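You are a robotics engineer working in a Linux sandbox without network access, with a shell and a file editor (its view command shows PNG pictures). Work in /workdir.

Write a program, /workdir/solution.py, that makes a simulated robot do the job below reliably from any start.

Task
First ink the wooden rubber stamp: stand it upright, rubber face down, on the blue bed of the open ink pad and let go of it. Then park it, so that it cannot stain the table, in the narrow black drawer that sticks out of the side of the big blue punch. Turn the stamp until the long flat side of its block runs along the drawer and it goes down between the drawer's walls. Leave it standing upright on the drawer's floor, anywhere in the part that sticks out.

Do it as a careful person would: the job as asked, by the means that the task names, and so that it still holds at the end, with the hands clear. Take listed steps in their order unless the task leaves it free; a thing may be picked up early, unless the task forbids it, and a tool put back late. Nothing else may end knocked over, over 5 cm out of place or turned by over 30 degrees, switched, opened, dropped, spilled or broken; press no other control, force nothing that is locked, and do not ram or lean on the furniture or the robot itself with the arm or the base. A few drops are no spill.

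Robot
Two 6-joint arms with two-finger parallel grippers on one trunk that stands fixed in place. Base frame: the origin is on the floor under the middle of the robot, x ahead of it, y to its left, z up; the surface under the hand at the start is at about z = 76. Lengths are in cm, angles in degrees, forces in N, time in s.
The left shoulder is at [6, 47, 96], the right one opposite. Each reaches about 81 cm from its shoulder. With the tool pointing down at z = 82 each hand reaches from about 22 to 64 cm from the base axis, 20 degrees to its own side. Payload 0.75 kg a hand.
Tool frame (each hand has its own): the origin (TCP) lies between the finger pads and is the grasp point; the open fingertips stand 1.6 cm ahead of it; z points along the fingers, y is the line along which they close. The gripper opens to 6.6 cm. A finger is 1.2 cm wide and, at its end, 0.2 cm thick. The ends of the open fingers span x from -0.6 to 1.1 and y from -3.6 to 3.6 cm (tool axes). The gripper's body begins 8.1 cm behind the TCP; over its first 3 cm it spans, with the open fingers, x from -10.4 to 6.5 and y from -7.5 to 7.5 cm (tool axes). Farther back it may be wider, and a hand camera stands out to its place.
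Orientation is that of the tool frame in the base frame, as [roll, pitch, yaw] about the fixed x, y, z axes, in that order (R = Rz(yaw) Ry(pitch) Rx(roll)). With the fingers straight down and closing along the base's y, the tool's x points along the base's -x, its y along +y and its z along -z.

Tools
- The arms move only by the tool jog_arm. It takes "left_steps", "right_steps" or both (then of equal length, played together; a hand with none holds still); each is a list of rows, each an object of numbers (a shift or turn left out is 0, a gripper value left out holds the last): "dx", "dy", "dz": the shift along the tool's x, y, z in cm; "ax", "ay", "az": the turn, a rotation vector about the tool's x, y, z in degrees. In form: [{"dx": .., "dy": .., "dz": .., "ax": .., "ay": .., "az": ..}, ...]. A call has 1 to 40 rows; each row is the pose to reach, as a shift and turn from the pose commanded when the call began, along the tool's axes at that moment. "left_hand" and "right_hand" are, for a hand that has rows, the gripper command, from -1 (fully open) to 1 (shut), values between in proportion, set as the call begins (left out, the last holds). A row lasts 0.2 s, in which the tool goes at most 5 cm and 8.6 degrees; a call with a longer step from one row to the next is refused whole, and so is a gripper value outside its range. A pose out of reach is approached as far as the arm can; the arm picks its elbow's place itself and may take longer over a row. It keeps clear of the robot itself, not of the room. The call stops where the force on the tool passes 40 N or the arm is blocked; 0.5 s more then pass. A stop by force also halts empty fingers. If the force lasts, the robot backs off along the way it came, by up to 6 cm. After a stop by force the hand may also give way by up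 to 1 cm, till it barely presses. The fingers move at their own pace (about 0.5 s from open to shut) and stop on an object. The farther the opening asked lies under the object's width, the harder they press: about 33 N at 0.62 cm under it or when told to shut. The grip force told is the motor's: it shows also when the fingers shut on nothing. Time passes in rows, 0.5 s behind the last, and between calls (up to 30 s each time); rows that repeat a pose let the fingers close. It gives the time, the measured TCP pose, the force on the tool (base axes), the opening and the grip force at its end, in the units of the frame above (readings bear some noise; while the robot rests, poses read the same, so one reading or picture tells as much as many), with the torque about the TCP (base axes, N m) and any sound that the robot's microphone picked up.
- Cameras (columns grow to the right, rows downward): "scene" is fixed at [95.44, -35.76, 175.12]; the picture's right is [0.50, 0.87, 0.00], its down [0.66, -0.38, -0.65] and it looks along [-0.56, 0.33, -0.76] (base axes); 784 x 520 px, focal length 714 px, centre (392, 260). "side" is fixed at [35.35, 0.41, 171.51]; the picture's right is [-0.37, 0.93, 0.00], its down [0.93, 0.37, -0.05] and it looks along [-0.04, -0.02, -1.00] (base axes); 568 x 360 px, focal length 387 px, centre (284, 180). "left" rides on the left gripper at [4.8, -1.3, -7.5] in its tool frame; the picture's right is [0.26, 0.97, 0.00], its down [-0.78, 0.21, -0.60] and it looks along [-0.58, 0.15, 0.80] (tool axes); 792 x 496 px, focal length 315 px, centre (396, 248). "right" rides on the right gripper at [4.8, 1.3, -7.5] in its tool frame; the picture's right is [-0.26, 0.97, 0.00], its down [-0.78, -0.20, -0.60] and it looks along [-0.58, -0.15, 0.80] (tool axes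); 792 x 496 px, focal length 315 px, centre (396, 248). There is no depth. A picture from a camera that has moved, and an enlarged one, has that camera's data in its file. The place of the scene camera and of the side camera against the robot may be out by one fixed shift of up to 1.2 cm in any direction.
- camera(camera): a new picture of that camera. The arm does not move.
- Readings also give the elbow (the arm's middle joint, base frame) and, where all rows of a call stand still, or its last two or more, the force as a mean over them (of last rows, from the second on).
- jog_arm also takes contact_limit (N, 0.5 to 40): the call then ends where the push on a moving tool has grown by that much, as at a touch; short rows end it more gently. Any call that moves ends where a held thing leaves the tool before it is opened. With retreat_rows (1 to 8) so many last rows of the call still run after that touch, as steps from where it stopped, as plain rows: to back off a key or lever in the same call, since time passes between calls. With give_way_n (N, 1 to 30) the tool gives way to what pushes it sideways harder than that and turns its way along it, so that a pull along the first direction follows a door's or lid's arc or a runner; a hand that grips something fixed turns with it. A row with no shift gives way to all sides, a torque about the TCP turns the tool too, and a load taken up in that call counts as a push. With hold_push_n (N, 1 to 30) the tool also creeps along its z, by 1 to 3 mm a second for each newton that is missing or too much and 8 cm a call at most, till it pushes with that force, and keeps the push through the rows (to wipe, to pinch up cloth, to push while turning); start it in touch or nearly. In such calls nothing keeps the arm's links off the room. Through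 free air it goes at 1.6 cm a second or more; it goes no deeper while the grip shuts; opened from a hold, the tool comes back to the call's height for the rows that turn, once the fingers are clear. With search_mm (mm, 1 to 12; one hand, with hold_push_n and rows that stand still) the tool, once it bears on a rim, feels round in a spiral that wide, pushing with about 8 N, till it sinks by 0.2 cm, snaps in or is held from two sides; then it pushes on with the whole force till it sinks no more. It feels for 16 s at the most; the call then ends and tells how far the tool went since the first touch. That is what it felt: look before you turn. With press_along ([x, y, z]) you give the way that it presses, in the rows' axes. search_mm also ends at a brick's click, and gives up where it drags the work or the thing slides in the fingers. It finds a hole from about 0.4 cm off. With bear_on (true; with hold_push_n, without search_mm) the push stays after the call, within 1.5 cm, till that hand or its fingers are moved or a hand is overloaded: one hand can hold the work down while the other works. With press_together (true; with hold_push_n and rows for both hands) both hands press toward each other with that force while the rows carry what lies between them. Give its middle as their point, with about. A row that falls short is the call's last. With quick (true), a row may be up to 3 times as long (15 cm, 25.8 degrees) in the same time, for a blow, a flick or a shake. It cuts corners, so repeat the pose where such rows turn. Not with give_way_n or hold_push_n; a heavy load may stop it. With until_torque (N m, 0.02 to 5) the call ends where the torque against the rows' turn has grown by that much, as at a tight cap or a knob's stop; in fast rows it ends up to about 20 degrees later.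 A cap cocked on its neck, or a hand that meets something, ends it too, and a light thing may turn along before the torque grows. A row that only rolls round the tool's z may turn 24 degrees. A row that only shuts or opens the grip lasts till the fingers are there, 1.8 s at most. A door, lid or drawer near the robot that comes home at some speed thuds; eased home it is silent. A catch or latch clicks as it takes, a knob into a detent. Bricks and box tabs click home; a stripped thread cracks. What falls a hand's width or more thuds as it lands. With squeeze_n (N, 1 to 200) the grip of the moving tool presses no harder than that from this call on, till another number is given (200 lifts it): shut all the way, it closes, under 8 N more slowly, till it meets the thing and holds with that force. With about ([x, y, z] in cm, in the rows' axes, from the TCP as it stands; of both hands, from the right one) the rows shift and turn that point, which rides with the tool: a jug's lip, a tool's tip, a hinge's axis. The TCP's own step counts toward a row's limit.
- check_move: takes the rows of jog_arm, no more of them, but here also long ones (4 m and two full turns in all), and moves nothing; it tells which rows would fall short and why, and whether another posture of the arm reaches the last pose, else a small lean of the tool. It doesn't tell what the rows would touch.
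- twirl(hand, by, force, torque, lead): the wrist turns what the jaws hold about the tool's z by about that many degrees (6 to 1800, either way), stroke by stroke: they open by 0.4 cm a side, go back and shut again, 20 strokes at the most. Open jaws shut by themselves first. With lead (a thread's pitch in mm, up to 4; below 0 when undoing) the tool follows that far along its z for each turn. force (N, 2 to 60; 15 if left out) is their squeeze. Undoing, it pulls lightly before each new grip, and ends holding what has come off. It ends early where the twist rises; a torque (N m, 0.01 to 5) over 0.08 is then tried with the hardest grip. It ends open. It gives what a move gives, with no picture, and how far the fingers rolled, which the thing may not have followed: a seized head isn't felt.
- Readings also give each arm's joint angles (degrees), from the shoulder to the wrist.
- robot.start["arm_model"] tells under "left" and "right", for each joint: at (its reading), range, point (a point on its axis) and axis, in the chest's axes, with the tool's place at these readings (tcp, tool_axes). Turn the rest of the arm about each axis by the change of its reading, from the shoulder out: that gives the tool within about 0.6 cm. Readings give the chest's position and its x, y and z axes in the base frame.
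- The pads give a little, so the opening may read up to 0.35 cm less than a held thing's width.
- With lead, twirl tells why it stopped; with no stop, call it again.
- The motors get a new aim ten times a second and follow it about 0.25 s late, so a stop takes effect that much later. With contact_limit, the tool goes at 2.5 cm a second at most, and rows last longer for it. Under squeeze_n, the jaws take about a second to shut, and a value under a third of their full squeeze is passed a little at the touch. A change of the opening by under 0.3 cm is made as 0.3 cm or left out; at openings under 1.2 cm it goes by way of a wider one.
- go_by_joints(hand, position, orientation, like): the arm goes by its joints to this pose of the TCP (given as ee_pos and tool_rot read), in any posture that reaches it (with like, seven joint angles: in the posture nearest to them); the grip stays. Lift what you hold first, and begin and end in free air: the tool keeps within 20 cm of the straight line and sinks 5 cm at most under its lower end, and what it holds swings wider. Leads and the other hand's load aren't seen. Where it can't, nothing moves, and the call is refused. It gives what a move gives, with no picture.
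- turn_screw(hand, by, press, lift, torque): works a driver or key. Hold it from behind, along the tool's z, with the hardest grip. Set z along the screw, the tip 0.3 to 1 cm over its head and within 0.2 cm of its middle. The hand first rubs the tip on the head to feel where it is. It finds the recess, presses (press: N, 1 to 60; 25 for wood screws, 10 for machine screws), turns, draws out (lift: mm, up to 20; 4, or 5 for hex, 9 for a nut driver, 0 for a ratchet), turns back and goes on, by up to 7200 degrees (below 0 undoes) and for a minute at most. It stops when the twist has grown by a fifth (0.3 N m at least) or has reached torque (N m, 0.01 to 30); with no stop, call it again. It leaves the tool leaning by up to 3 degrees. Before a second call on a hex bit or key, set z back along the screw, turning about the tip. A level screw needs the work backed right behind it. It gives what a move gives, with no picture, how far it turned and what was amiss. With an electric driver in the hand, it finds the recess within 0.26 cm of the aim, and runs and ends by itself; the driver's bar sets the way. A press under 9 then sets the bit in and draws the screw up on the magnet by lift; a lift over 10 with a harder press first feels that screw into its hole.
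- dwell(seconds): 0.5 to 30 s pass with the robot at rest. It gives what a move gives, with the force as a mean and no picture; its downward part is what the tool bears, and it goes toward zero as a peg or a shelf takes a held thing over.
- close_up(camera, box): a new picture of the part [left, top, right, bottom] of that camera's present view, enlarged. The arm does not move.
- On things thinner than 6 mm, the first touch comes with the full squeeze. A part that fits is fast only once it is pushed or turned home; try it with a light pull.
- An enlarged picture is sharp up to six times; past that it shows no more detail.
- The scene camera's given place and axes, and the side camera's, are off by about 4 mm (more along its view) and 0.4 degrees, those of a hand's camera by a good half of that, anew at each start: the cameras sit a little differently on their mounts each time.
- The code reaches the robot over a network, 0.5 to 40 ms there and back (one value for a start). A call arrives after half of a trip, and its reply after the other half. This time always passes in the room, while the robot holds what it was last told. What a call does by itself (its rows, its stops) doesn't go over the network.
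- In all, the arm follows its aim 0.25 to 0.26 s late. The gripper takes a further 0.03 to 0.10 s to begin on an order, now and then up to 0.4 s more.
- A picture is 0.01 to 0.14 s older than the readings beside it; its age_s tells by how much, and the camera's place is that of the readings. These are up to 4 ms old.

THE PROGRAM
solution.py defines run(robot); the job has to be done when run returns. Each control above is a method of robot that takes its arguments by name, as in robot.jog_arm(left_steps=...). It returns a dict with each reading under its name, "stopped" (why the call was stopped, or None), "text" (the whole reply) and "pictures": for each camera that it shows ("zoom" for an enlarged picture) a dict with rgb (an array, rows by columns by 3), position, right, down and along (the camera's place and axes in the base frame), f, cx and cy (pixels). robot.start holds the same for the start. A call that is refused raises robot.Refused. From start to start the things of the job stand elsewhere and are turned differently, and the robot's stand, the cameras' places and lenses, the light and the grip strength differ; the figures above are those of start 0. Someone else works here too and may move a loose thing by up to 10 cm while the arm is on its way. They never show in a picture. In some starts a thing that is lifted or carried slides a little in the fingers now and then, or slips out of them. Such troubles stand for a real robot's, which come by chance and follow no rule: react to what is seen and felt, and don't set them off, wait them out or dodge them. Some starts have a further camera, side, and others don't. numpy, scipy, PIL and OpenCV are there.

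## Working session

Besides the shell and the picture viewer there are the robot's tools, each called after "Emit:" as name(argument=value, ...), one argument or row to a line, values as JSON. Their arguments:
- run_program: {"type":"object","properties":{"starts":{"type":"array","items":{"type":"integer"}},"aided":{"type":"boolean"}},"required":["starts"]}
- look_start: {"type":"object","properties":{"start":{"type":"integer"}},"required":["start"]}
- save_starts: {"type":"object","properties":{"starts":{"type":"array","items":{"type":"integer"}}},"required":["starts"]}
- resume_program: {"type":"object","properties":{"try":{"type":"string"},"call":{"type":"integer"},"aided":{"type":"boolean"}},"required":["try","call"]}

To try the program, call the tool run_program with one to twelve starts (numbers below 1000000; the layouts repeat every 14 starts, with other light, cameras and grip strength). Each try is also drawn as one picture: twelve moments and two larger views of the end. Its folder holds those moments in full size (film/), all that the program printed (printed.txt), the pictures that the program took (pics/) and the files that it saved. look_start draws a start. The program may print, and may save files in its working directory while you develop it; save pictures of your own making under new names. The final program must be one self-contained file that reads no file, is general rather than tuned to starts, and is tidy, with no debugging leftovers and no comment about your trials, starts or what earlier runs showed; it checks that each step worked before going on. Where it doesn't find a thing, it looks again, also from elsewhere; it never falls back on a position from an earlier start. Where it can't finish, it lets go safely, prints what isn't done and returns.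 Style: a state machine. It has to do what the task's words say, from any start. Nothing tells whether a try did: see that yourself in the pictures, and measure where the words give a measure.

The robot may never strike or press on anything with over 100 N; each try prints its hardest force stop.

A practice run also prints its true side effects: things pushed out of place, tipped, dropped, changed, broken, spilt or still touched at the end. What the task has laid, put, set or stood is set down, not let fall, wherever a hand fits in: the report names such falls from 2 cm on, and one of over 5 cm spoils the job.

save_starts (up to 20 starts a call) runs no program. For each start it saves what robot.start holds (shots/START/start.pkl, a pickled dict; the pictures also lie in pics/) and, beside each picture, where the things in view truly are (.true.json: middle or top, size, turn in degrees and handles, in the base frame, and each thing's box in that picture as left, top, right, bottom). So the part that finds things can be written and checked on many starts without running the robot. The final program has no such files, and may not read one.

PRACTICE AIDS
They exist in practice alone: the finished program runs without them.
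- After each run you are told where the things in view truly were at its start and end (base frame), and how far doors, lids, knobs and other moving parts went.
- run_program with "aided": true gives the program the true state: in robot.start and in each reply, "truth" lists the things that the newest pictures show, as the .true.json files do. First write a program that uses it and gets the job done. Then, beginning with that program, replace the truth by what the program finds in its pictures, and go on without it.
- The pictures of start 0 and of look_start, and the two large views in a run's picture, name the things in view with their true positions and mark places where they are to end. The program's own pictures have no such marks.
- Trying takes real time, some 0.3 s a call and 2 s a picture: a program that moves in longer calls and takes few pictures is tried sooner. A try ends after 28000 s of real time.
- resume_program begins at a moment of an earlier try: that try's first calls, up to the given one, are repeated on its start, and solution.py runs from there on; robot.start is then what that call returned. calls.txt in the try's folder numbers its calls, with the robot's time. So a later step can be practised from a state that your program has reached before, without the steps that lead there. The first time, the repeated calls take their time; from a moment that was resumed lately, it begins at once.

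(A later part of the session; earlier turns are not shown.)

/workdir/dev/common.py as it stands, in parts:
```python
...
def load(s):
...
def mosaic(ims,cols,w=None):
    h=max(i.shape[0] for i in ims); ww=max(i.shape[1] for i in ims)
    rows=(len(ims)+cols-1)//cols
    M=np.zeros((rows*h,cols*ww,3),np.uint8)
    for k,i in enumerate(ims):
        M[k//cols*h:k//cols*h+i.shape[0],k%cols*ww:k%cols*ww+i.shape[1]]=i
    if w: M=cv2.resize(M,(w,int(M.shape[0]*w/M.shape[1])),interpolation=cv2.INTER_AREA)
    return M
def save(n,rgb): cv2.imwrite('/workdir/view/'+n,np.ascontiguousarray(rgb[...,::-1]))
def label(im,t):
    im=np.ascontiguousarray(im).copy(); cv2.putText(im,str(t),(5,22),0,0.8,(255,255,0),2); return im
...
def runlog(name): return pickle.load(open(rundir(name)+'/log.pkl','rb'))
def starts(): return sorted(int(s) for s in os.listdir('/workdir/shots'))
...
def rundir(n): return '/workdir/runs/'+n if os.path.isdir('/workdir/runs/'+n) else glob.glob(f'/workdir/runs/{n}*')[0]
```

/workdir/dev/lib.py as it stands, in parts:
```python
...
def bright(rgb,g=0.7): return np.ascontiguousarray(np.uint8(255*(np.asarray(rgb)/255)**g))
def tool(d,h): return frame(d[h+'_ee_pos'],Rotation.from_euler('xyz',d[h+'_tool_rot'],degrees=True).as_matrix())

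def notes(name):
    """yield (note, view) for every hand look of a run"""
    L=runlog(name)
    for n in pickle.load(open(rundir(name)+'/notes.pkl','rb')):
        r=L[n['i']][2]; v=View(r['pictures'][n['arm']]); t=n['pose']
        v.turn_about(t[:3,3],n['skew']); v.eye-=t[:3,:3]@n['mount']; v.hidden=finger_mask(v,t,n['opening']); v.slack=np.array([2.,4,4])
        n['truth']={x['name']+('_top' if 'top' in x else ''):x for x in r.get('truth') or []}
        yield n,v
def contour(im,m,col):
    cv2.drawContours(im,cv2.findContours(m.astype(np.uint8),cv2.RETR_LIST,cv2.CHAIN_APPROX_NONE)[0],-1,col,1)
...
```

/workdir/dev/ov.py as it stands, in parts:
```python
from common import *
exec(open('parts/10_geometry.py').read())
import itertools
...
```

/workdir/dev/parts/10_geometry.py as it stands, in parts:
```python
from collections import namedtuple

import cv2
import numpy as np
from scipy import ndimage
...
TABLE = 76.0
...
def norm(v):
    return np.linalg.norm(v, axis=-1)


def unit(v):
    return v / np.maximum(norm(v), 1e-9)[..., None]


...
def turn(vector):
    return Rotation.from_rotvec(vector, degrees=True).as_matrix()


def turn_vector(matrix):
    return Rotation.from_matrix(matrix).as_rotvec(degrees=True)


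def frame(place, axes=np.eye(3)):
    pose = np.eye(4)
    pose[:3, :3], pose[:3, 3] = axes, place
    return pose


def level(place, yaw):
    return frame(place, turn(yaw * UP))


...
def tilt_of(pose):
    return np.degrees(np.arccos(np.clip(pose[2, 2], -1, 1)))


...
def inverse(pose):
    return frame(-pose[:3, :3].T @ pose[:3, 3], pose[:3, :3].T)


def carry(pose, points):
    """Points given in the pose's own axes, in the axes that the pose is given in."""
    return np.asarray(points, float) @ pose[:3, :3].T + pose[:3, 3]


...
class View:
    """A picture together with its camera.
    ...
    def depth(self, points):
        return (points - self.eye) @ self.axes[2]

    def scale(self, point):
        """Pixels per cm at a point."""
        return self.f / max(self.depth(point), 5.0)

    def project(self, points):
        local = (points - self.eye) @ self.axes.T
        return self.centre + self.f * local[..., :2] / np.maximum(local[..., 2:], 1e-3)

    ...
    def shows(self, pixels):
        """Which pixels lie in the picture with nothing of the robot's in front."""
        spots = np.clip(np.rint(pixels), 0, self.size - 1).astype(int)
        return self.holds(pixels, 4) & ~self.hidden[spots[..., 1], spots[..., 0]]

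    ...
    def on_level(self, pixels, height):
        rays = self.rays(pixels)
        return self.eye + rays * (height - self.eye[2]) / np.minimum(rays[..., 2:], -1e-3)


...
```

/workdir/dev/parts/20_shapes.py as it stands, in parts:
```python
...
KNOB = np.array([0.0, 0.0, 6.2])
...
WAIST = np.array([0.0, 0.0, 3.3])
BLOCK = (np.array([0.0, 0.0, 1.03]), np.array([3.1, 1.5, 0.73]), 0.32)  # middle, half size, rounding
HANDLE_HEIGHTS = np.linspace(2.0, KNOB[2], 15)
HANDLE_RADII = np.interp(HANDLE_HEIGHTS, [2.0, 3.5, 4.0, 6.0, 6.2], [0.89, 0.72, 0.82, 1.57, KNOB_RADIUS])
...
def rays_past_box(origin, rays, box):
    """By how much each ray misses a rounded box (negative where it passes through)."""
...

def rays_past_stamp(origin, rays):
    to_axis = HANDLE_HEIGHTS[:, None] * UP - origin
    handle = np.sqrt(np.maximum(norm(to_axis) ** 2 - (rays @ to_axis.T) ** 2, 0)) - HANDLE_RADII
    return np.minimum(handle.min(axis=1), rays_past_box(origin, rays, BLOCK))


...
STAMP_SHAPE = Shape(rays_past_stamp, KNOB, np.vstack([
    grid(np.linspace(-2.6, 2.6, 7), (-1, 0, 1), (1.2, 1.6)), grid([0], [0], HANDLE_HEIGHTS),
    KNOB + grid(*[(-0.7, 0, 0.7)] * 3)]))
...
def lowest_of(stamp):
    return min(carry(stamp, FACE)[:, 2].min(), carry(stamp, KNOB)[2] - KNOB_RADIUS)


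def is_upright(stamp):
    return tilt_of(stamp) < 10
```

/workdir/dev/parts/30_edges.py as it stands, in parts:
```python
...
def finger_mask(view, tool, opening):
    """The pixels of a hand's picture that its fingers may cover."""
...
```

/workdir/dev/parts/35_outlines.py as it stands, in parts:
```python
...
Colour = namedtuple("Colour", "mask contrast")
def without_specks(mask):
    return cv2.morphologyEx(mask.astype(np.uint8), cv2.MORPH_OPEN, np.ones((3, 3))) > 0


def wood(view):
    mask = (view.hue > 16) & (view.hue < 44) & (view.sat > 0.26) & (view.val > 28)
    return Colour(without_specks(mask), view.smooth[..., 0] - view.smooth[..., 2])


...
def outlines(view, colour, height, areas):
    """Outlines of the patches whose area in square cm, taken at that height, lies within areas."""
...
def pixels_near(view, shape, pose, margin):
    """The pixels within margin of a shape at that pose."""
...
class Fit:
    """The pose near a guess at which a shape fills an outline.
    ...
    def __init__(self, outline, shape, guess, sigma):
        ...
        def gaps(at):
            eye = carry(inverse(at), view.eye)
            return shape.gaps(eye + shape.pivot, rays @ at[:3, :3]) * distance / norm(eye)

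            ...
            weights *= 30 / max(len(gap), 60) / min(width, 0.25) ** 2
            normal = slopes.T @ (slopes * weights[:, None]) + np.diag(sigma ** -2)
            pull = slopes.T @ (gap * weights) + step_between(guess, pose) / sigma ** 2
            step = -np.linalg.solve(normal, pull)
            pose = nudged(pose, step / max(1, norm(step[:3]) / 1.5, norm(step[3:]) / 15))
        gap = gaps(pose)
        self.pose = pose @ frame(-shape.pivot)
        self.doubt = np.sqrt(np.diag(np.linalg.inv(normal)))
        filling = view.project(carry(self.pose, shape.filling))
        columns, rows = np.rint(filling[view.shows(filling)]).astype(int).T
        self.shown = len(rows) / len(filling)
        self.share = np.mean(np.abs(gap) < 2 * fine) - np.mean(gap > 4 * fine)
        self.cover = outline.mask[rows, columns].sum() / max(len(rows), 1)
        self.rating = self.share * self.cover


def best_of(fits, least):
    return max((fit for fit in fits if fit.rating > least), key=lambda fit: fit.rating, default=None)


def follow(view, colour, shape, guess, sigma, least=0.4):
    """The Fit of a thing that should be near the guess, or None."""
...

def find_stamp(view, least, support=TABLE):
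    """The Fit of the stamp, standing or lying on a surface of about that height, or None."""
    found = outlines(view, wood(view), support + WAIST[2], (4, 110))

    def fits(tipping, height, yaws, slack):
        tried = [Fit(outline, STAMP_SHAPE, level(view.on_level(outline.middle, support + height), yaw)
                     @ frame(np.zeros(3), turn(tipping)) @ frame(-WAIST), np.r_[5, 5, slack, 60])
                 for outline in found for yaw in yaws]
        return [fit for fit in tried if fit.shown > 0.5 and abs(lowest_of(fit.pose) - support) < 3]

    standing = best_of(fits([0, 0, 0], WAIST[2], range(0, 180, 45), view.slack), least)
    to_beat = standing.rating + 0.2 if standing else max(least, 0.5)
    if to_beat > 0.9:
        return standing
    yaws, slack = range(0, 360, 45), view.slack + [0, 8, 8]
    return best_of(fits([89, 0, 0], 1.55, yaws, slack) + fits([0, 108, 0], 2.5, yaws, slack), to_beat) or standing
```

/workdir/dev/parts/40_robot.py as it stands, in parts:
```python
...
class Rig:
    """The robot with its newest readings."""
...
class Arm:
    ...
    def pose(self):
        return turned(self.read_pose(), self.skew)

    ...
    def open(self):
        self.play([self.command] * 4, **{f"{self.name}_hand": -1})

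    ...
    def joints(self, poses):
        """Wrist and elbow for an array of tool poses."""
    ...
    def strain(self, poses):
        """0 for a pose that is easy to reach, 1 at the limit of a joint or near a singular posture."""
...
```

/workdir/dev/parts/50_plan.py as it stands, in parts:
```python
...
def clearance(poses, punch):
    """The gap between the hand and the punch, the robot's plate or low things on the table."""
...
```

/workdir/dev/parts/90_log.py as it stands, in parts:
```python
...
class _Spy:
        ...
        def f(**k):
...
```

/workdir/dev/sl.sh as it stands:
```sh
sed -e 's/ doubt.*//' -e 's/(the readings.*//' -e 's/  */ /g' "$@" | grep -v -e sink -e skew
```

```bash
cd /workdir/dev; sh sl.sh ../runs/016_start29/log.txt | head -50; sh sl.sh ../runs/016_start29/log.txt | tail -32 | head -20; cat > v6.py <<'E'
from lib import *
import sys
ims=[]
for n,v in notes(sys.argv[1]):
    if n['i'] in map(int,sys.argv[2:]) or len(sys.argv)==2 and len(ims)<9:
        im=bright(v.rgb)
        contour(im,v.hidden,(255,0,0)); contour(im,wood(v).mask,(255,0,255))
        if n['stamp'] is not None: contour(im,pixels_near(v,STAMP_SHAPE,n['stamp'],0),(255,255,0))
        ims.append(label(im,f"#{n['i']}"))
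save('b.png',mosaic(ims,3,1600))
E
python3 v6.py 016_start29
```

```text
SURVEY
 #3 camera left true [41.5, -1.2, 77.6] -111.0 89 pad [27.9, 9.7, 77.4] -128.0
 find_stamp [39.91 0.9 76.59] y-167 t101.3 share 0.72 cover 0.77 shown 1.00
 find_bed [27.08 9.82 77.28] y54 t1.4 share 1.00 cover 1.00 shown 0.95
 drawer_around [63.71 33.86 72.04] y99 t6.4 0.67 74
APPROACH
CLOSE_IN
 #5 camera left true [41.5, -1.2, 77.6] -111.0 89 pad [27.9, 9.7, 77.4] -128.0
 find_stamp None
 TROUBLE Trouble('the hand camera did not show the stamp')
RECOVER
SURVEY
 #10 camera left true [41.5, -1.2, 77.6] -111.0 89 pad [27.9, 9.7, 77.4] -128.0
 find_stamp [39.98 0.8 76.57] y-166 t101.6 share 0.72 cover 0.79 shown 1.00
APPROACH
CLOSE_IN
 #12 camera left true [41.5, -1.2, 77.6] -111.0 89 pad [27.9, 9.7, 77.4] -128.0
 find_stamp None
 TROUBLE Trouble('the hand camera did not show the stamp')
RECOVER
SURVEY
 #17 camera left true [41.5, -1.2, 77.6] -111.0 89 pad [27.9, 9.7, 77.4] -128.0
 find_stamp [39.98 0.85 76.58] y-167 t101.9 share 0.74 cover 0.77 shown 1.00
APPROACH
CLOSE_IN
 #19 camera left true [41.5, -1.2, 77.6] -111.0 89 pad [27.9, 9.7, 77.4] -128.0
 find_stamp None
 TROUBLE Trouble('the hand camera did not show the stamp')
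RECOVER
SURVEY
 #24 camera left true [41.5, -1.2, 77.6] -111.0 89 pad [27.9, 9.7, 77.4] -128.0
 find_stamp [39.84 0.89 76.75] y-168 t101.9 share 0.74 cover 0.77 shown 1.00
APPROACH
CLOSE_IN
 #26 camera left true [41.5, -1.2, 77.6] -111.0 89 pad [27.9, 9.7, 77.4] -128.0
 find_stamp None
 TROUBLE Trouble('the hand camera did not show the stamp')
RECOVER
SURVEY
 #31 camera left true [41.5, -1.2, 77.6] -111.0 89 pad [27.9, 9.7, 77.4] -128.0
 find_stamp [39.7 1.08 76.84] y-166 t101.7 share 0.72 cover 0.79 shown 1.00
APPROACH
CLOSE_IN
 #33 camera left true [41.5, -1.2, 77.6] -111.0 89 pad [27.9, 9.7, 77.4] -128.0
 find_stamp None
 TROUBLE Trouble('the hand camera did not show the stamp')
RECOVER
SURVEY
 #38 camera left true [41.5, -1.2, 77.6] -111.0 89 pad [27.9, 9.7, 77.4] -128.0
 find_stamp [39.78 0.92 76.7 ] y-166 t101.7 share 0.71 cover 0.79 shown 1.00
RECOVER
SURVEY
 #52 camera left true [41.5, -1.2, 77.6] -111.0 89 pad [27.9, 9.7, 77.4] -128.0
 find_stamp [39.96 0.86 76.75] y-169 t102.7 share 0.71 cover 0.77 shown 1.00
APPROACH
CLOSE_IN
 #54 camera left true [41.5, -1.2, 77.6] -111.0 89 pad [27.9, 9.7, 77.4] -128.0
 find_stamp None
 TROUBLE Trouble('the hand camera did not show the stamp')
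RECOVER
SURVEY
 #59 camera left true [41.5, -1.2, 77.6] -111.0 89 pad [27.9, 9.7, 77.4] -128.0
 find_stamp [37.73 -0.33 76.46] y72 t91.6 share 0.90 cover 0.63 shown 1.00
APPROACH
CLOSE_IN
 #62 camera right true [41.5, -1.2, 77.6] -111.0 89 pad [27.9, 9.7, 77.4] -128.0
 find_stamp [37.74 0.16 77.64] y66 t90.8 share 0.72 cover 0.93 shown 1.00
 #67 camera right true [41.5, -1.2, 77.6] -111.0 89 pad [27.9, 9.7, 77.4] -128.0
 find_stamp [37.8 0.15 77.67] y66 t91.3 share 0.74 cover 0.93 shown 1.00
 #70 camera right true [41.5, -1.2, 77.6] -111.0 89 pad [27.9, 9.7, 77.4] -128.0
```

View /workdir/view/b.png

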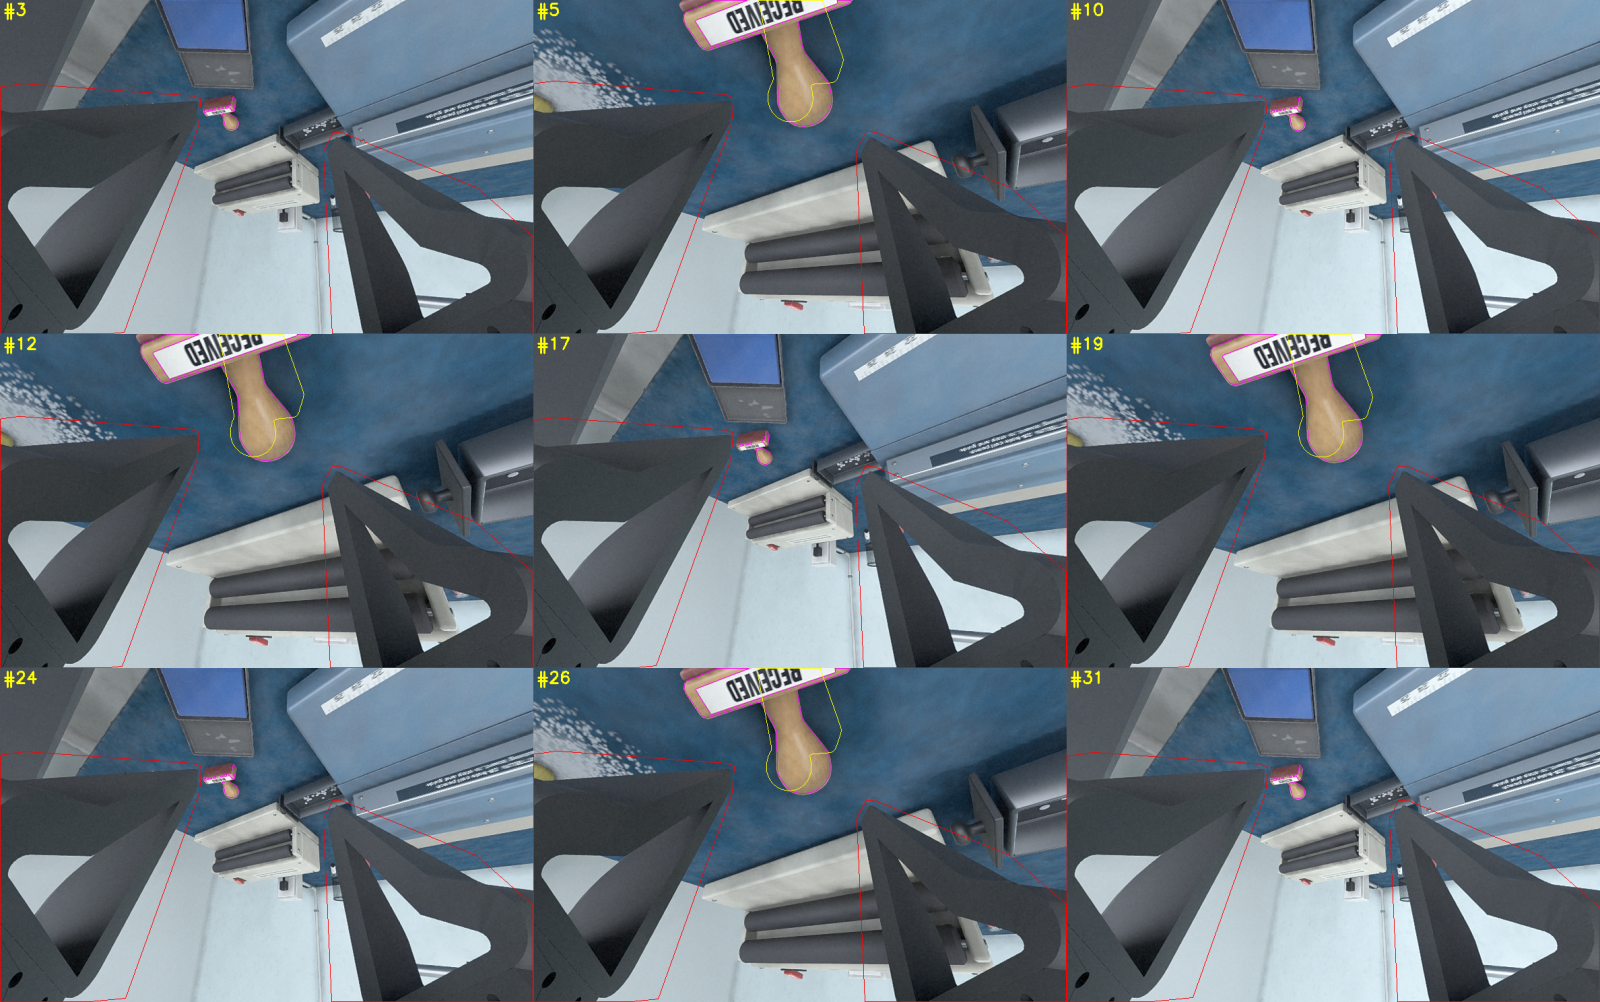

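```bash
cd /workdir/dev; python3 - <<'E'
from lib import *
L=runlog('015_start32')
for i in (58,59,60):
    n,k,r=L[i]; 
    for c,p in r['pictures'].items(): print(n,k,c,{a:(np.round(b,3) if a!='rgb' else np.shape(b)) for a,b in p.items() if not isinstance(b,str)})
L=runlog('015_start28')
for i in range(66,78):
    n,k,r=L[i]
    if n=='jog_arm': print(i,r['right_ee_pos'],r['right_force'],r['right_joint angles'])
E
grep plan ../runs/015_start28/log.txt; for d in ../runs/01[234]_*; do echo $(basename $d) $(grep plan $d/log.txt | awk '{printf "%s %s/%s  ", substr($2,1,1),$3,$7}'| cut -c1-70); done
```

```text
camera {'camera': 'scene'} scene {'position': array([ 95.22,  10.34, 138.72]), 'right': array([-0.13,  0.99,  0.  ]), 'down': array([ 0.63,  0.08, -0.77]), 'along': array([-0.76, -0.1 , -0.64]), 'f': np.float64(635.3), 'cx': np.float64(392.0), 'cy': np.float64(260.0), 'age_s': np.float64(0.092), 'rgb': (520, 784, 3)}
close_up {'camera': 'scene', 'box': [156, 104, 627, 416]} zoom {'position': array([ 95.22,  10.34, 138.72]), 'right': array([-0.13,  0.99,  0.  ]), 'down': array([ 0.63,  0.08, -0.77]), 'along': array([-0.76, -0.1 , -0.64]), 'f': np.float64(1057.4), 'cx': np.float64(392.8), 'cy': np.float64(260.0), 'age_s': np.float64(0.088), 'rgb': (520, 784, 3)}
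close_up {'camera': 'scene', 'box': [0, 0, 470, 312]} zoom {'position': array([ 95.22,  10.34, 138.72]), 'right': array([-0.13,  0.99,  0.  ]), 'down': array([ 0.63,  0.08, -0.77]), 'along': array([-0.76, -0.1 , -0.64]), 'f': np.float64(1058.8), 'cx': np.float64(653.3), 'cy': np.float64(433.3), 'age_s': np.float64(0.061), 'rgb': (520, 784, 3)}
66 [46.37, 5.35, 87.63] [-9.5, -18.3, 2.0] [56.5, 43.2, 0.0, 71.4, -35.7, 24.4, 44.6]
68 [54.64, 8.71, 87.35] [-22.4, -28.4, 0.0] [52.0, 65.6, 0.0, 28.3, -17.8, 41.2, 22.1]
69 [54.94, 8.42, 87.8] [-6.3, -7.3, -6.6] [51.7, 65.9, 0.0, 26.7, -17.2, 42.9, 21.4]
71 [55.18, 8.34, 88.0] [17.1, 24.8, -2.4] [51.6, 65.9, 0.0, 26.6, -18.2, 42.7, 22.4]
72 [55.02, 8.28, 87.18] [23.1, 30.4, -3.9] [51.6, 65.9, 0.0, 28.1, -18.1, 41.7, 22.5]
73 [54.89, 8.2, 86.59] [-9.5, -12.5, -2.2] [51.7, 65.8, 0.0, 29.0, -18.2, 41.1, 22.7]
75 [54.85, 8.19, 87.53] [-4.6, -6.2, -8.6] [51.7, 65.8, 0.0, 27.0, -17.3, 43.4, 21.7]
76 [47.15, 8.53, 88.1] [16.5, 26.4, -4.8] [58.2, 49.9, 0.0, 57.8, -33.3, 31.8, 42.8]
   plan left 5.9 heading -50 lean 45
   plan right 0.4 heading -40 lean 15
   plan left 5.6 heading -70 lean 40
   plan right 0.3 heading -40 lean 15
   plan left 6.3 heading -110 lean 40
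   plan right 6.2 heading -240 lean 50
012_start14 l 5.6/45 r 0.4/15 l 6.0/35 r 8.6/55
012_start15 l 1.8/35 r 0.8/30 l 4.3/35 r 77.9/60
012_start16 l 8.1/50 r 0.2/15 l 9.7/50 r 4.7/45
012_start17 l 4.8/45 r 0.1/20 l 5.3/40 r 14.3/60
012_start18 l 1.9/35 r 0.8/25 l 5.0/25 r 78.4/60
012_start19 l 3.4/45 r 6.2/50 l 5.3/35 r 119.3/60
012_start8 l 1.9/35 r 2.8/40 l 4.5/25 r 62.4/60
012_start9 l 4.9/45 r 0.1/15 l 5.9/35 r 11.3/60
013_start1000 l 494.4/60 r 1.2/5 l 465.2/60 r 1.6/20
013_start1001 l 2.0/30 r 0.6/15 l 4.8/25 r 75.9/60
013_start1002 l 2.5/35 r 3.3/40 l 5.3/25 r 95.3/60
013_start1003 l 3.5/40 r 0.1/15 l 5.1/35 r 10.3/55
013_start1004 l 8.8/55 r 3.9/40 l 7.8/45 r 50.8/60
013_start1005 l 4.9/40 r 0.3/15 l 6.4/30 r 8.2/55
013_start1006 l 4.2/40 r 0.6/20 l 5.5/35 r 9.9/55
013_start1007 l 1.8/35 r 1.0/30 l 3.6/35 r 52.2/60
013_start1008 l 5.9/45 r 0.5/15 l 6.5/35 r 10.9/55
013_start1009 l 1.9/35 r 0.9/30 l 4.8/30 r 91.7/60
013_start1010 l 16.5/60 r 0.2/15 l 9.9/50 r 3.4/40
013_start1011 l 4.8/45 r 0.2/20 l 5.3/35 r 12.4/55
014_start20 l 465.3/60 r 0.5/10 l 589.0/60 r 1.7/0 l 495.8/60 r 1.7/15
014_start21 l 2.2/35 r 2.1/35 l 5.3/30 r 62.4/60
014_start22 l 0.5/25 r 3.4/40 l 913.4/50 l 913.4/50 l 913.2/50 l 913.4/50 l
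014_start23 l 4.9/45 r 0.0/15 l 6.2/40 r 11.0/60
014_start24 l 7.7/50 r 1.2/30 l 7.8/50 r 3.8/40 l 7.6/45 r 41.4/60
014_start25 l 5.2/45 r 0.4/15 l 6.7/30 r 8.4/55
014_start26 l 1.0/30 r 0.4/20 l 4.8/40 r 0.6/20 l 6.1/35 r 11.7/50
014_start27 l 0.1/20 r 1.5/35 l 1.6/35 r 1.5/35 l 3.7/35 r 76.8/60
```

```bash
cd /workdir/dev; python3 - <<'E'
from lib import *
class R: pass
for name in ['015_start28','012_start16','013_start1010','013_start1004','012_start19']:
    L=runlog(name); r=R(); r.start=L[0][2]; rig=Rig(r)
    for n in pickle.load(open(rundir(name)+'/notes.pkl','rb')):
        if n['state']!=['lower'] and n['i']!=70: continue
        arm=[a for a in rig.arms if a.name==n['arm']][0]
        j=[x[2] for x in L[:n['i']] if x[0]=='jog_arm'][-1]
        def elb(P):
            w,e=arm.joints(P); return np.degrees(np.arccos(unit(w-e)@unit(e-arm.shoulder)))
        print(name,n['i'],n['arm'],'skew',turn_vector(n['skew']),'elbow true-pose %.0f read-pose %.0f'%(elb(n['pose']),elb(tool(j,n['arm']))),j[n['arm']+'_joint angles'],'strain %.2f'%arm.strain(n['pose']),'gap %.1f'%clearance(n['pose'],n['punch']))
print(arm.upper,arm.fore,arm.hand)
E
```

```text
015_start28 52 right skew [ 0.05  3.42 -0.04] elbow true-pose 68 read-pose 70 [70.0, 36.8, 0.0, 81.1, -16.9, 52.3, 58.5] strain 0.00 gap 6.3
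015_start28 70 right skew [ 3.   -1.01 -0.16] elbow true-pose 24 read-pose 15 [51.7, 65.9, 0.0, 26.7, -17.2, 42.9, 21.4] strain 1.32 gap 4.5
015_start28 102 right skew [ 3.   -1.01 -0.16] elbow true-pose 28 read-pose 22 [52.6, 66.1, 0.0, 33.5, -22.5, 36.0, 28.9] strain 1.24 gap 3.4
012_start16 27 right skew [ 0.02  2.28 -0.02] elbow true-pose 66 read-pose 67 [60.3, 37.8, 0.0, 78.1, 1.1, 49.7, -3.9] strain 0.05 gap 6.6
012_start16 58 right skew [1.38 1.09 0.02] elbow true-pose 45 read-pose 45 [46.4, 54.3, 0.0, 56.2, -5.2, 24.7, 4.1] strain 0.81 gap 3.5
013_start1010 28 right skew [ 0.52  3.07 -0.01] elbow true-pose 71 read-pose 72 [65.7, 35.9, 0.0, 83.3, -17.1, 46.5, 51.0] strain 0.00 gap 5.9
013_start1010 66 right skew [1.42 1.01 0.04] elbow true-pose 40 read-pose 39 [44.6, 56.0, 0.0, 50.4, 6.0, 34.2, -11.0] strain 0.97 gap 3.8
013_start1004 27 right skew [ 1.62  0.2  -0.  ] elbow true-pose 37 read-pose 35 [56.1, 57.3, 0.0, 46.4, -23.6, 48.5, 39.7] strain 1.03 gap 5.0
013_start1004 60 left skew [ 0.24 -0.68 -0.  ] elbow true-pose 49 read-pose 48 [44.1, 52.7, 0.0, 59.6, -44.2, 35.6, 64.4] strain 0.70 gap 1.5
012_start19 70 left skew [ 2.95 -3.42  0.11] elbow true-pose 46 read-pose 47 [62.7, 51.1, 0.0, 58.2, -43.8, 47.3, 75.8] strain 0.79 gap 8.1
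012_start19 99 left skew [ 2.95 -3.42  0.11] elbow true-pose 92 read-pose 92 [51.4, 31.2, 0.0, 103.3, -75.5, 25.2, 106.7] strain 0.44 gap 4.7
012_start19 131 left skew [ 3.61 -2.69  0.07] elbow true-pose 48 read-pose 48 [38.1, 50.3, 0.0, 59.3, -24.7, 45.0, 54.1] strain 0.72 gap 1.7
30.58788812585792 30.001868275159133 19.9710840967635
```

```bash
cd /workdir/dev; cp -r parts old/parts_v2; python3 - <<'E'
p='parts/35_outlines.py'; s=open(p).read()
s=s.replace('''def wood(view):
    mask = (view.hue > 16) & (view.hue < 44) & (view.sat > 0.26) & (view.val > 28)
    return Colour(without_specks(mask), view.smooth[..., 0] - view.smooth[..., 2])
''','''def with_label(view, mask):
    """The mask of wood together with any white patch that the wood around it spans."""
    if not mask.any():
        return mask
    woods = cv2.connectedComponents(mask.astype(np.uint8))[1]
    whites = cv2.connectedComponents(((view.sat < 0.27) & (view.val > np.median(view.val[mask]))).astype(np.uint8))[1]
    nearest_wood, whole = ndimage.maximum_filter(woods, 7), mask.astype(np.uint8)
    for white in np.argsort(-np.bincount(whites[nearest_wood > 0])[1:])[:8] + 1:
        patch = whites == white
        around = mask & np.isin(woods, np.unique(nearest_wood[patch]))
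        if around.any():
            hull = cv2.fillConvexPoly(np.zeros_like(whole), cv2.convexHull(cv2.findNonZero(around.astype(np.uint8))), 1)
            if hull[patch].mean() > 0.7 and patch.sum() > 0.02 * around.sum():
                cv2.fillConvexPoly(whole, cv2.convexHull(cv2.findNonZero(patch.astype(np.uint8))), 1)
    return cv2.morphologyEx(whole, cv2.MORPH_CLOSE, np.ones((5, 5))) > 0


def wood(view):
    mask = (view.hue > 16) & (view.hue < 44) & (view.sat > 0.26) & (view.val > 28)
    return Colour(with_label(view, without_specks(mask)), view.smooth[..., 0] - view.smooth[..., 2])
''')
open(p,'w').write(s)
E
cat > t_label.py <<'E'
from lib import *
import time
ims=[]
for run,ids in (('016_start29',(3,5,62,70,92)),('012_start19',(4,15,131)),('015_start31',(62,67,69)),('014_start24',(65,))):
    for n,v in notes(run):
        if n['i'] in ids:
            im=bright(v.rgb); t=time.time(); m=wood(v).mask; t=time.time()-t; contour(im,m,(255,0,255))
            ims.append(label(im,f"{run} #{n['i']} {t:.2f}s"))
save('b.png',mosaic(ims,3,1600))
E
python3 t_label.py
```

```text
(no output)
```

View /workdir/view/b.png

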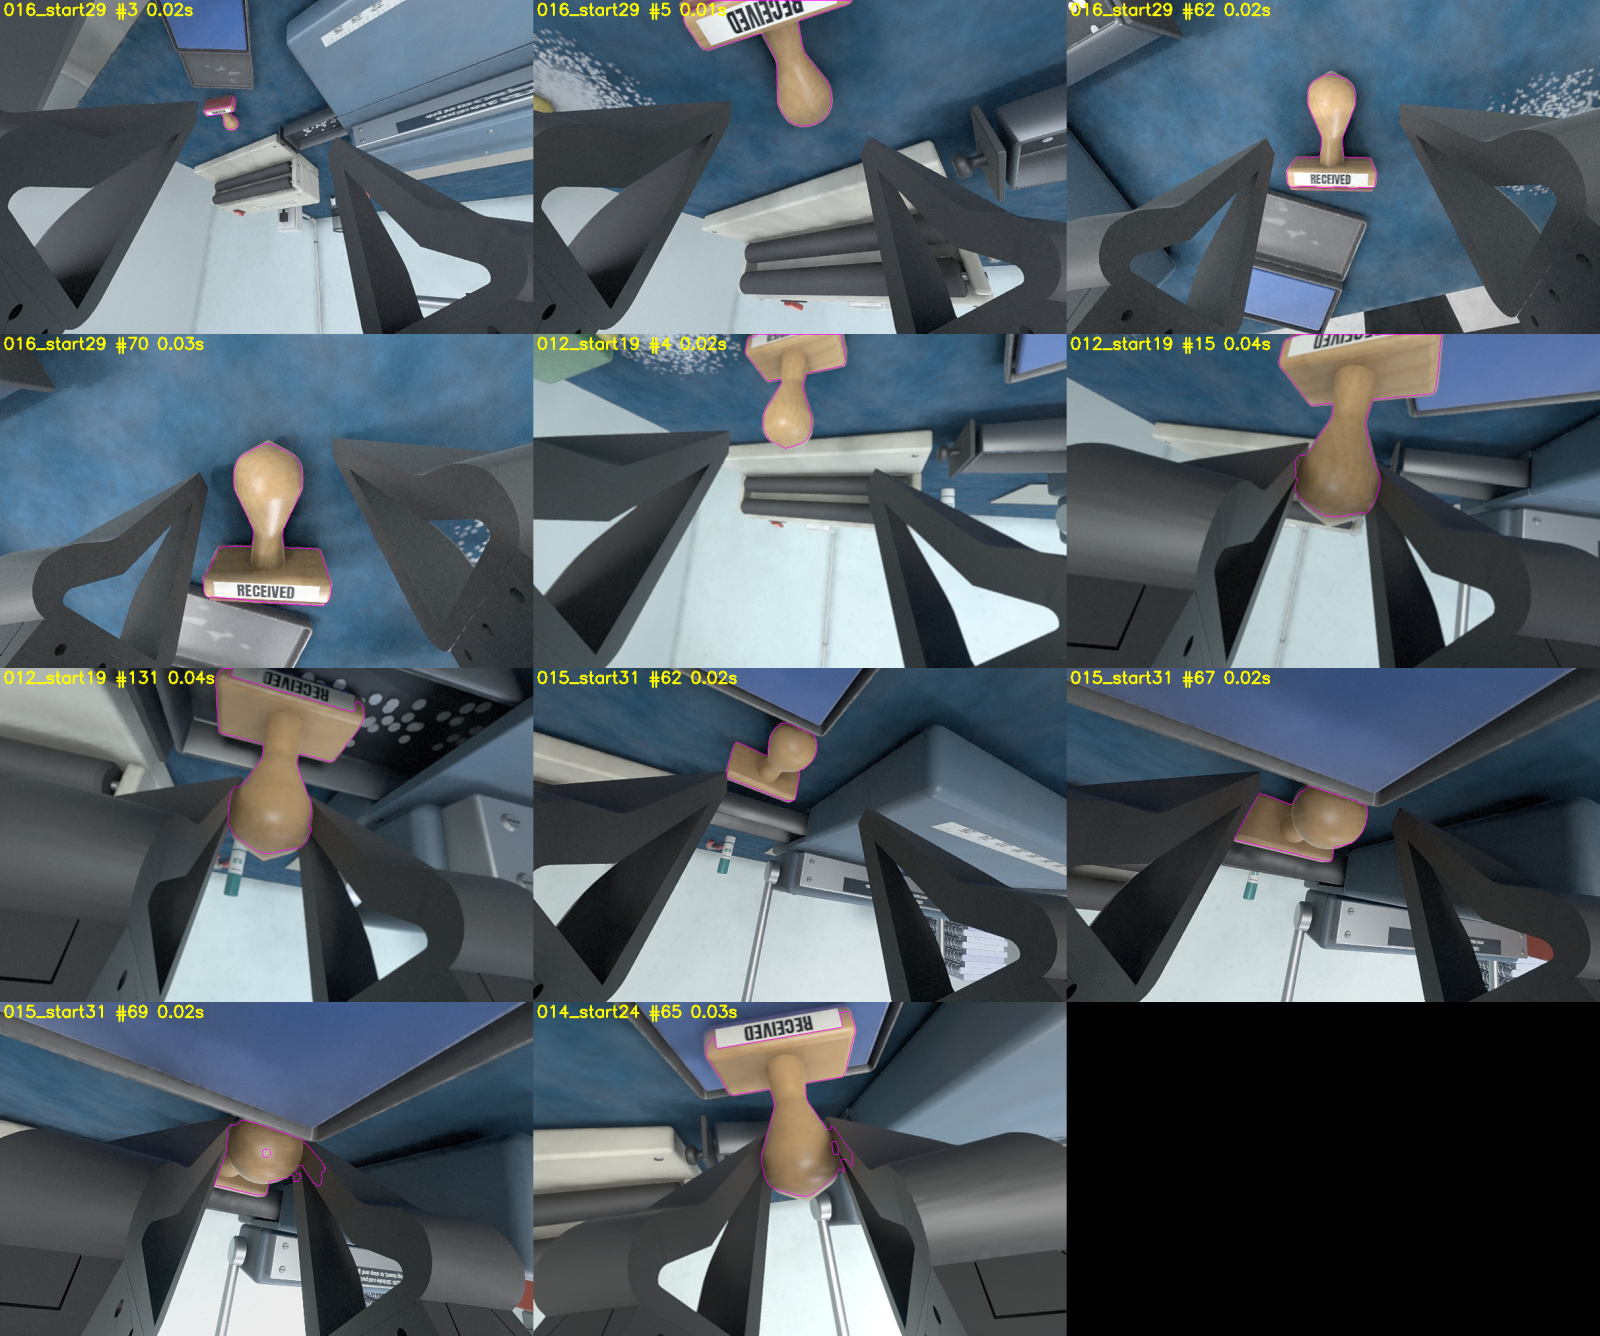

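```bash
cd /workdir/dev; cat > drstat.sh <<'E'
for a in "$@"; do for d in /workdir/runs/$a*; do echo $(basename $d | sed s/_start/:/) $(grep '   drawer [TF]' $d/log.txt | head -1 | sed 's/.*t0.0//'); done; done | paste - - | column -t
E
sh drstat.sh 012 013 014 015
```

```text
drstat.sh: line 1: column: command not found
```

```bash
cd /workdir/dev; sed -i 's/ | column -t//' drstat.sh; sh drstat.sh 012 013 014 015
```

```text
012:14 0.64/56 0.59/57 0.59/57 0.59/57 0.57/57	012:15 0.65/65 0.62/64 0.60/67 0.59/65 0.61/65
012:16 0.51/66 0.51/65 0.48/65 0.46/72 0.54/63	012:17 0.66/57 0.70/57 0.70/57 0.64/57 0.66/57
012:18 0.63/62 0.60/64 0.64/62 0.59/63 0.65/62	012:19 0.60/52 0.65/51 0.61/54 0.50/43 0.60/53
012:8 0.64/61 0.63/60 0.62/60 0.63/59 0.63/60	012:9 0.69/56 0.66/56 0.68/57 0.64/57 0.71/56
013:1000 0.62/63 0.62/65 0.52/75 0.60/62 0.60/63	013:1001 0.61/57 0.68/54 0.63/57 0.58/62 0.61/58
013:1002 0.66/64 0.66/60 0.64/63 0.50/46 0.70/62	013:1003 0.70/52 0.64/50 0.71/51 0.70/51 0.63/52
013:1004 0.59/62 0.60/61 0.56/63 0.57/63 0.64/62	013:1005 0.65/55 0.66/56 0.63/56 0.64/55 0.62/56
013:1006 0.44/55 0.52/55 0.47/55 0.53/55 0.55/55	013:1007 0.60/68 0.54/66 0.61/68 0.61/69 0.59/68
013:1008 0.54/63 0.53/62 0.52/64 0.56/63 0.56/65	013:1009 0.62/56 0.65/57 0.64/57 0.61/56 0.63/56
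013:1010 0.53/63 0.55/69 0.49/62 0.59/71 0.58/63	013:1011 0.63/50 0.62/50 0.65/50 0.62/50 0.60/50
014:20 0.70/46 0.71/43 0.68/48 0.66/47 0.68/43	014:21 0.62/59 0.54/58 0.58/62 0.63/55 0.63/57
014:22 0.64/64 0.63/65 0.65/64 0.47/74 0.65/65	014:23 0.66/64 0.64/64 0.66/64 0.56/64 0.66/64
014:24 0.62/65 0.62/68 0.58/66 0.61/67 0.62/67	014:25 0.61/50 0.67/50 0.64/50 0.63/50 0.61/50
014:26 0.59/54 0.55/54 0.57/54 0.60/53 0.59/56	014:27 0.65/62 0.62/63 0.63/63 0.66/61 0.64/62
015:28 0.33/66 0.36/66 0.55/53 0.35/64 0.34/66	015:29
015:30 0.55/74 0.48/67 0.58/72 0.63/71 0.57/73	015:31 0.68/37 0.65/38 0.72/37 0.73/37 0.71/38
015:32	015:33
015:34	015:35
```

```bash
cd /workdir/dev; python3 - <<'E'
def sub(p,a,b):
    s=open(p).read(); assert s.count(a)==1,(p,a,s.count(a)); open(p,'w').write(s.replace(a,b))
def tail(p,a,b):
    s=open(p).read(); i=s.index(a); open(p,'w').write(s[:i]+b)
p='parts/20_shapes.py'
sub(p,'''HANDLE_HEIGHTS = np''','''RUBBER = (np.array([0.0, 0.0, 0.17]), np.array([2.95, 1.35, 0.17]), 0.05)
HANDLE_HEIGHTS = np''')
sub(p,'''def rays_past_stamp(origin, rays):
''','''def rays_past_stamp(origin, rays):
    """By how much each ray misses the stamp's wood, some of which the rubber may hide."""
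''')
sub(p,'''    return np.minimum(handle.min(axis=1), rays_past_box(origin, rays, BLOCK))
''','''    gaps = np.minimum(handle.min(axis=1), rays_past_box(origin, rays, BLOCK))
    return gaps if origin[2] > 0 else np.maximum(gaps, -rays_past_box(origin, rays, RUBBER))
''')
sub(p,'''    return tilt_of(stamp) < 10
''','''    return tilt_of(stamp) < 10


def has_fallen(stamp):
    return tilt_of(stamp) > 45
''')
p='parts/35_outlines.py'
sub(p,'''        filling = view.project(carry(self.pose, shape.filling))
        columns, rows = np.rint(filling[view.shows(filling)]).astype(int).T
        self.shown = len(rows) / len(filling)
''','''        eye = carry(inverse(self.pose), view.eye)
        filling = view.project(carry(self.pose, shape.filling[shape.gaps(eye, unit(shape.filling - eye)) < 0]))
        columns, rows = np.rint(filling[view.shows(filling)]).astype(int).T
        self.shown = len(rows) / max(len(filling), 1)
''')
tail(p,'def find_stamp','''# Ways for the stamp to rest, the likeliest first: standing, lying, leaning on something.
# Each has its turns from upright and how far these may be out.
POSTURES = [([[0, 0, 0]], 0),
            ([[89, 0, 0], [-89, 0, 0], [0, 108, 0], [0, -108, 0]], 6),
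            ([[30, 0, 0], [-30, 0, 0], [65, 0, 0], [-65, 0, 0], [0, 30, 0], [0, -30, 0], [0, 70, 0], [0, -70, 0]], 15)]


def stamp_outlines(view, support):
    return outlines(view, wood(view), support + WAIST[2], (4, 110))


def find_stamp(view, least, support=TABLE):
    """The Fit of the stamp, resting on a surface of about that height, or None."""
    found, best = stamp_outlines(view, support), None
    for tippings, leeway in POSTURES:
        fits, sigma = [], np.r_[5, 5, view.slack + [0, leeway, leeway], 60]
        for tipping, outline, yaw in product(tippings, found, range(0, 180, 45)):
            resting = frame(np.zeros(3), turn(tipping)) @ frame(-WAIST)
            place = view.on_level(outline.middle, support - lowest_of(resting))
            fits.append(Fit(outline, STAMP_SHAPE, level(place, yaw) @ resting, sigma))
        fits = [fit for fit in fits if fit.shown > 0.5 and -2.5 < lowest_of(fit.pose) - TABLE < 6]
        best = best_of(fits, (best.rating if best else least) + 0.2 * (leeway > 0)) or best
        if best and best.rating > 0.7:
            break
    return best


def find_held_stamp(view, tool, held):
    """The Fit of the stamp in the fingers, where it may have slid or swung, or None."""
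    colour, best = wood(view), None
    for swing in (0, 20, -20, 45, -45, 70, -70):
        knob = carry(held, KNOB)
        guess = tool @ frame(knob, turn([0, swing, 0])) @ frame(-knob) @ held
        best = follow(view, colour, STAMP_SHAPE, guess, [0.5, 0.5, 0.5, 10, 10, 10],
                      best.rating + 0.1 if best else 0.25) or best
        if best and best.rating > 0.6:
            break
    return best


''')
sub('parts/10_geometry.py','from collections import namedtuple\n','from collections import namedtuple\nfrom functools import partial\nfrom itertools import product\n')
E
cat > t_false.py <<'E'
from lib import *
from multiprocessing import Pool
import time
def one(s):
    d,T=load(s); out=[]
    c=np.array(T['rubber stamp']['centre'])
    for cam,p in d['pictures'].items():
        v=View(p)
        if cam in('left','right'): v.slack=np.array([2.,4,4]); v.hidden=finger_mask(v,tool(d,cam),6.6)
        t=time.time(); f=find_stamp(v,0.3); t=time.time()-t
        if f: e=norm((carry(f.pose,[0,0,3.9])-c)[:2])
        if cam in('scene','side') and (not f or f.rating<0.7 or tilt_of(f.pose)>5) or f and (e>5 or tilt_of(f.pose)>12): out.append(f"{s} {cam} "+(f"err {e:.1f} t{tilt_of(f.pose):.0f} r{f.rating:.2f}" if f else 'none')+f" {t:.1f}s")
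        q=dict(p); rgb=np.array(p['rgb']).copy(); px=v.project(c)
        if v.depth(c)>3: cv2.circle(rgb,tuple(np.clip(px,-3000,3000).astype(int).tolist()),int(9*v.scale(c)),(30,60,100),-1)
        q['rgb']=rgb; w=View(q); w.slack=v.slack; w.hidden=v.hidden; f=find_stamp(w,0.1)
        if f and f.rating>0.3: out.append(f"   FALSE {s} {cam} {f.pose[:3,3]} t{tilt_of(f.pose):.0f} r{f.rating:.2f}")
    return out
if __name__=='__main__':
    with Pool(2) as P: R=sum(P.map(one,starts()),[])
    print('; '.join(r for r in R if 'FALSE' not in r)); print('\n'.join(r for r in R if 'FALSE' in r))
E
export OMP_NUM_THREADS=1 OPENBLAS_NUM_THREADS=1; time python3 t_false.py
```

```text
1 left err 1.1 t60 r0.79 1.3s; 5 left err 0.8 t90 r0.84 0.6s; 8 left err 1.7 t111 r0.88 0.5s; 9 left err 6.2 t124 r0.72 0.5s; 10 left err 1.6 t72 r0.63 1.4s; 13 left err 4.5 t122 r0.63 1.3s; 19 left err 1.0 t111 r0.64 1.2s; 20 scene err 0.9 t81 r0.72 1.1s; 22 left err 2.0 t112 r0.66 1.3s; 26 left err 5.2 t100 r0.63 1.3s; 35 left err 2.5 t60 r0.66 1.3s; 36 left err 0.2 t46 r0.81 1.2s; 38 left err 2.7 t121 r0.71 0.6s; 42 left err 4.0 t123 r0.66 1.2s; 47 left err 2.4 t108 r0.54 1.3s; 50 left err 1.5 t112 r0.68 1.2s; 51 scene err 1.8 t88 r0.71 1.1s; 52 left err 2.4 t113 r0.71 0.6s; 52 side err 0.7 t0 r0.61 0.9s; 55 left err 1.1 t115 r0.80 0.6s; 61 left err 0.7 t89 r0.83 0.5s; 65 left err 6.3 t118 r0.65 1.2s; 72 left err 1.0 t85 r0.60 1.4s; 77 left err 3.8 t56 r0.55 1.3s; 78 left err 1.2 t111 r0.72 0.5s; 79 left err 5.0 t123 r0.62 1.2s; 118 scene err 1.9 t93 r0.77 0.9s; 900081 right err 1.6 t18 r0.79 1.1s; 900084 left err 0.4 t87 r0.83 0.6s; 900086 left err 6.3 t119 r0.73 0.5s; 900088 left err 4.2 t121 r0.74 0.5s; 900089 left err 2.8 t122 r0.65 1.2s

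real	1m8.708s
user	1m57.168s
sys	0m0.546s
```

```bash
cd /workdir/dev; cat > v7.py <<'E'
from lib import *
ims=[]
for s,cam in ((20,'scene'),(51,'scene'),(118,'scene'),(52,'side'),(1,'left'),(5,'left'),(8,'left'),(9,'left')):
    d,T=load(s); v=View(d['pictures'][cam]); c=np.array(T['rubber stamp']['centre'])
    if cam in('left','right'): v.slack=np.array([2.,4,4]); v.hidden=finger_mask(v,tool(d,cam),6.6)
    px=v.project(c).astype(int); im=bright(v.rgb)
    crop=lambda a: cv2.resize(np.pad(a,((60,60),(60,60))+((0,0),)*(a.ndim-2))[px[1]+10:px[1]+110,px[0]+10:px[0]+110],None,fx=3.5,fy=3.5,interpolation=cv2.INTER_NEAREST if a.ndim==2 else cv2.INTER_CUBIC)
    im=crop(im); contour(im,crop(wood(v).mask.astype(np.uint8)),(255,0,255)); contour(im,crop(v.hidden.astype(np.uint8)),(255,0,0))
    ims.append(label(im,f"{s} {cam}"))
save('b.png',mosaic(ims,4))
E
python3 v7.py
```

```text
Traceback (most recent call last):
  File "/workdir/dev/v7.py", line 8, in <module>
    im=crop(im); contour(im,crop(wood(v).mask.astype(np.uint8)),(255,0,255)); contour(im,crop(v.hidden.astype(np.uint8)),(255,0,0))
  File "/workdir/dev/v7.py", line 7, in <lambda>
    crop=lambda a: cv2.resize(np.pad(a,((60,60),(60,60))+((0,0),)*(a.ndim-2))[px[1]+10:px[1]+110,px[0]+10:px[0]+110],None,fx=3.5,fy=3.5,interpolation=cv2.INTER_NEAREST if a.ndim==2 else cv2.INTER_CUBIC)
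                   ~~~~~~~~~~^^^^^^^^^^^^^^^^^^^^^^^^^^^^^^^^^^^^^^^^^^^^^^^^^^^^^^^^^^^^^^^^^^^^^^^^^^^^^^^^^^^^^^^^^^^^^^^^^^^^^^^^^^^^^^^^^^^^^^^^^^^^^^^^^^^^^^^^^^^^^^^^^^^^^^^^^^^^^^^^^^^^^^^^^^^^^
cv2.error: OpenCV(4.12.0) /io/opencv/modules/imgproc/src/resize.cpp:4208: error: (-215:Assertion failed) !ssize.empty() in function 'resize'
```

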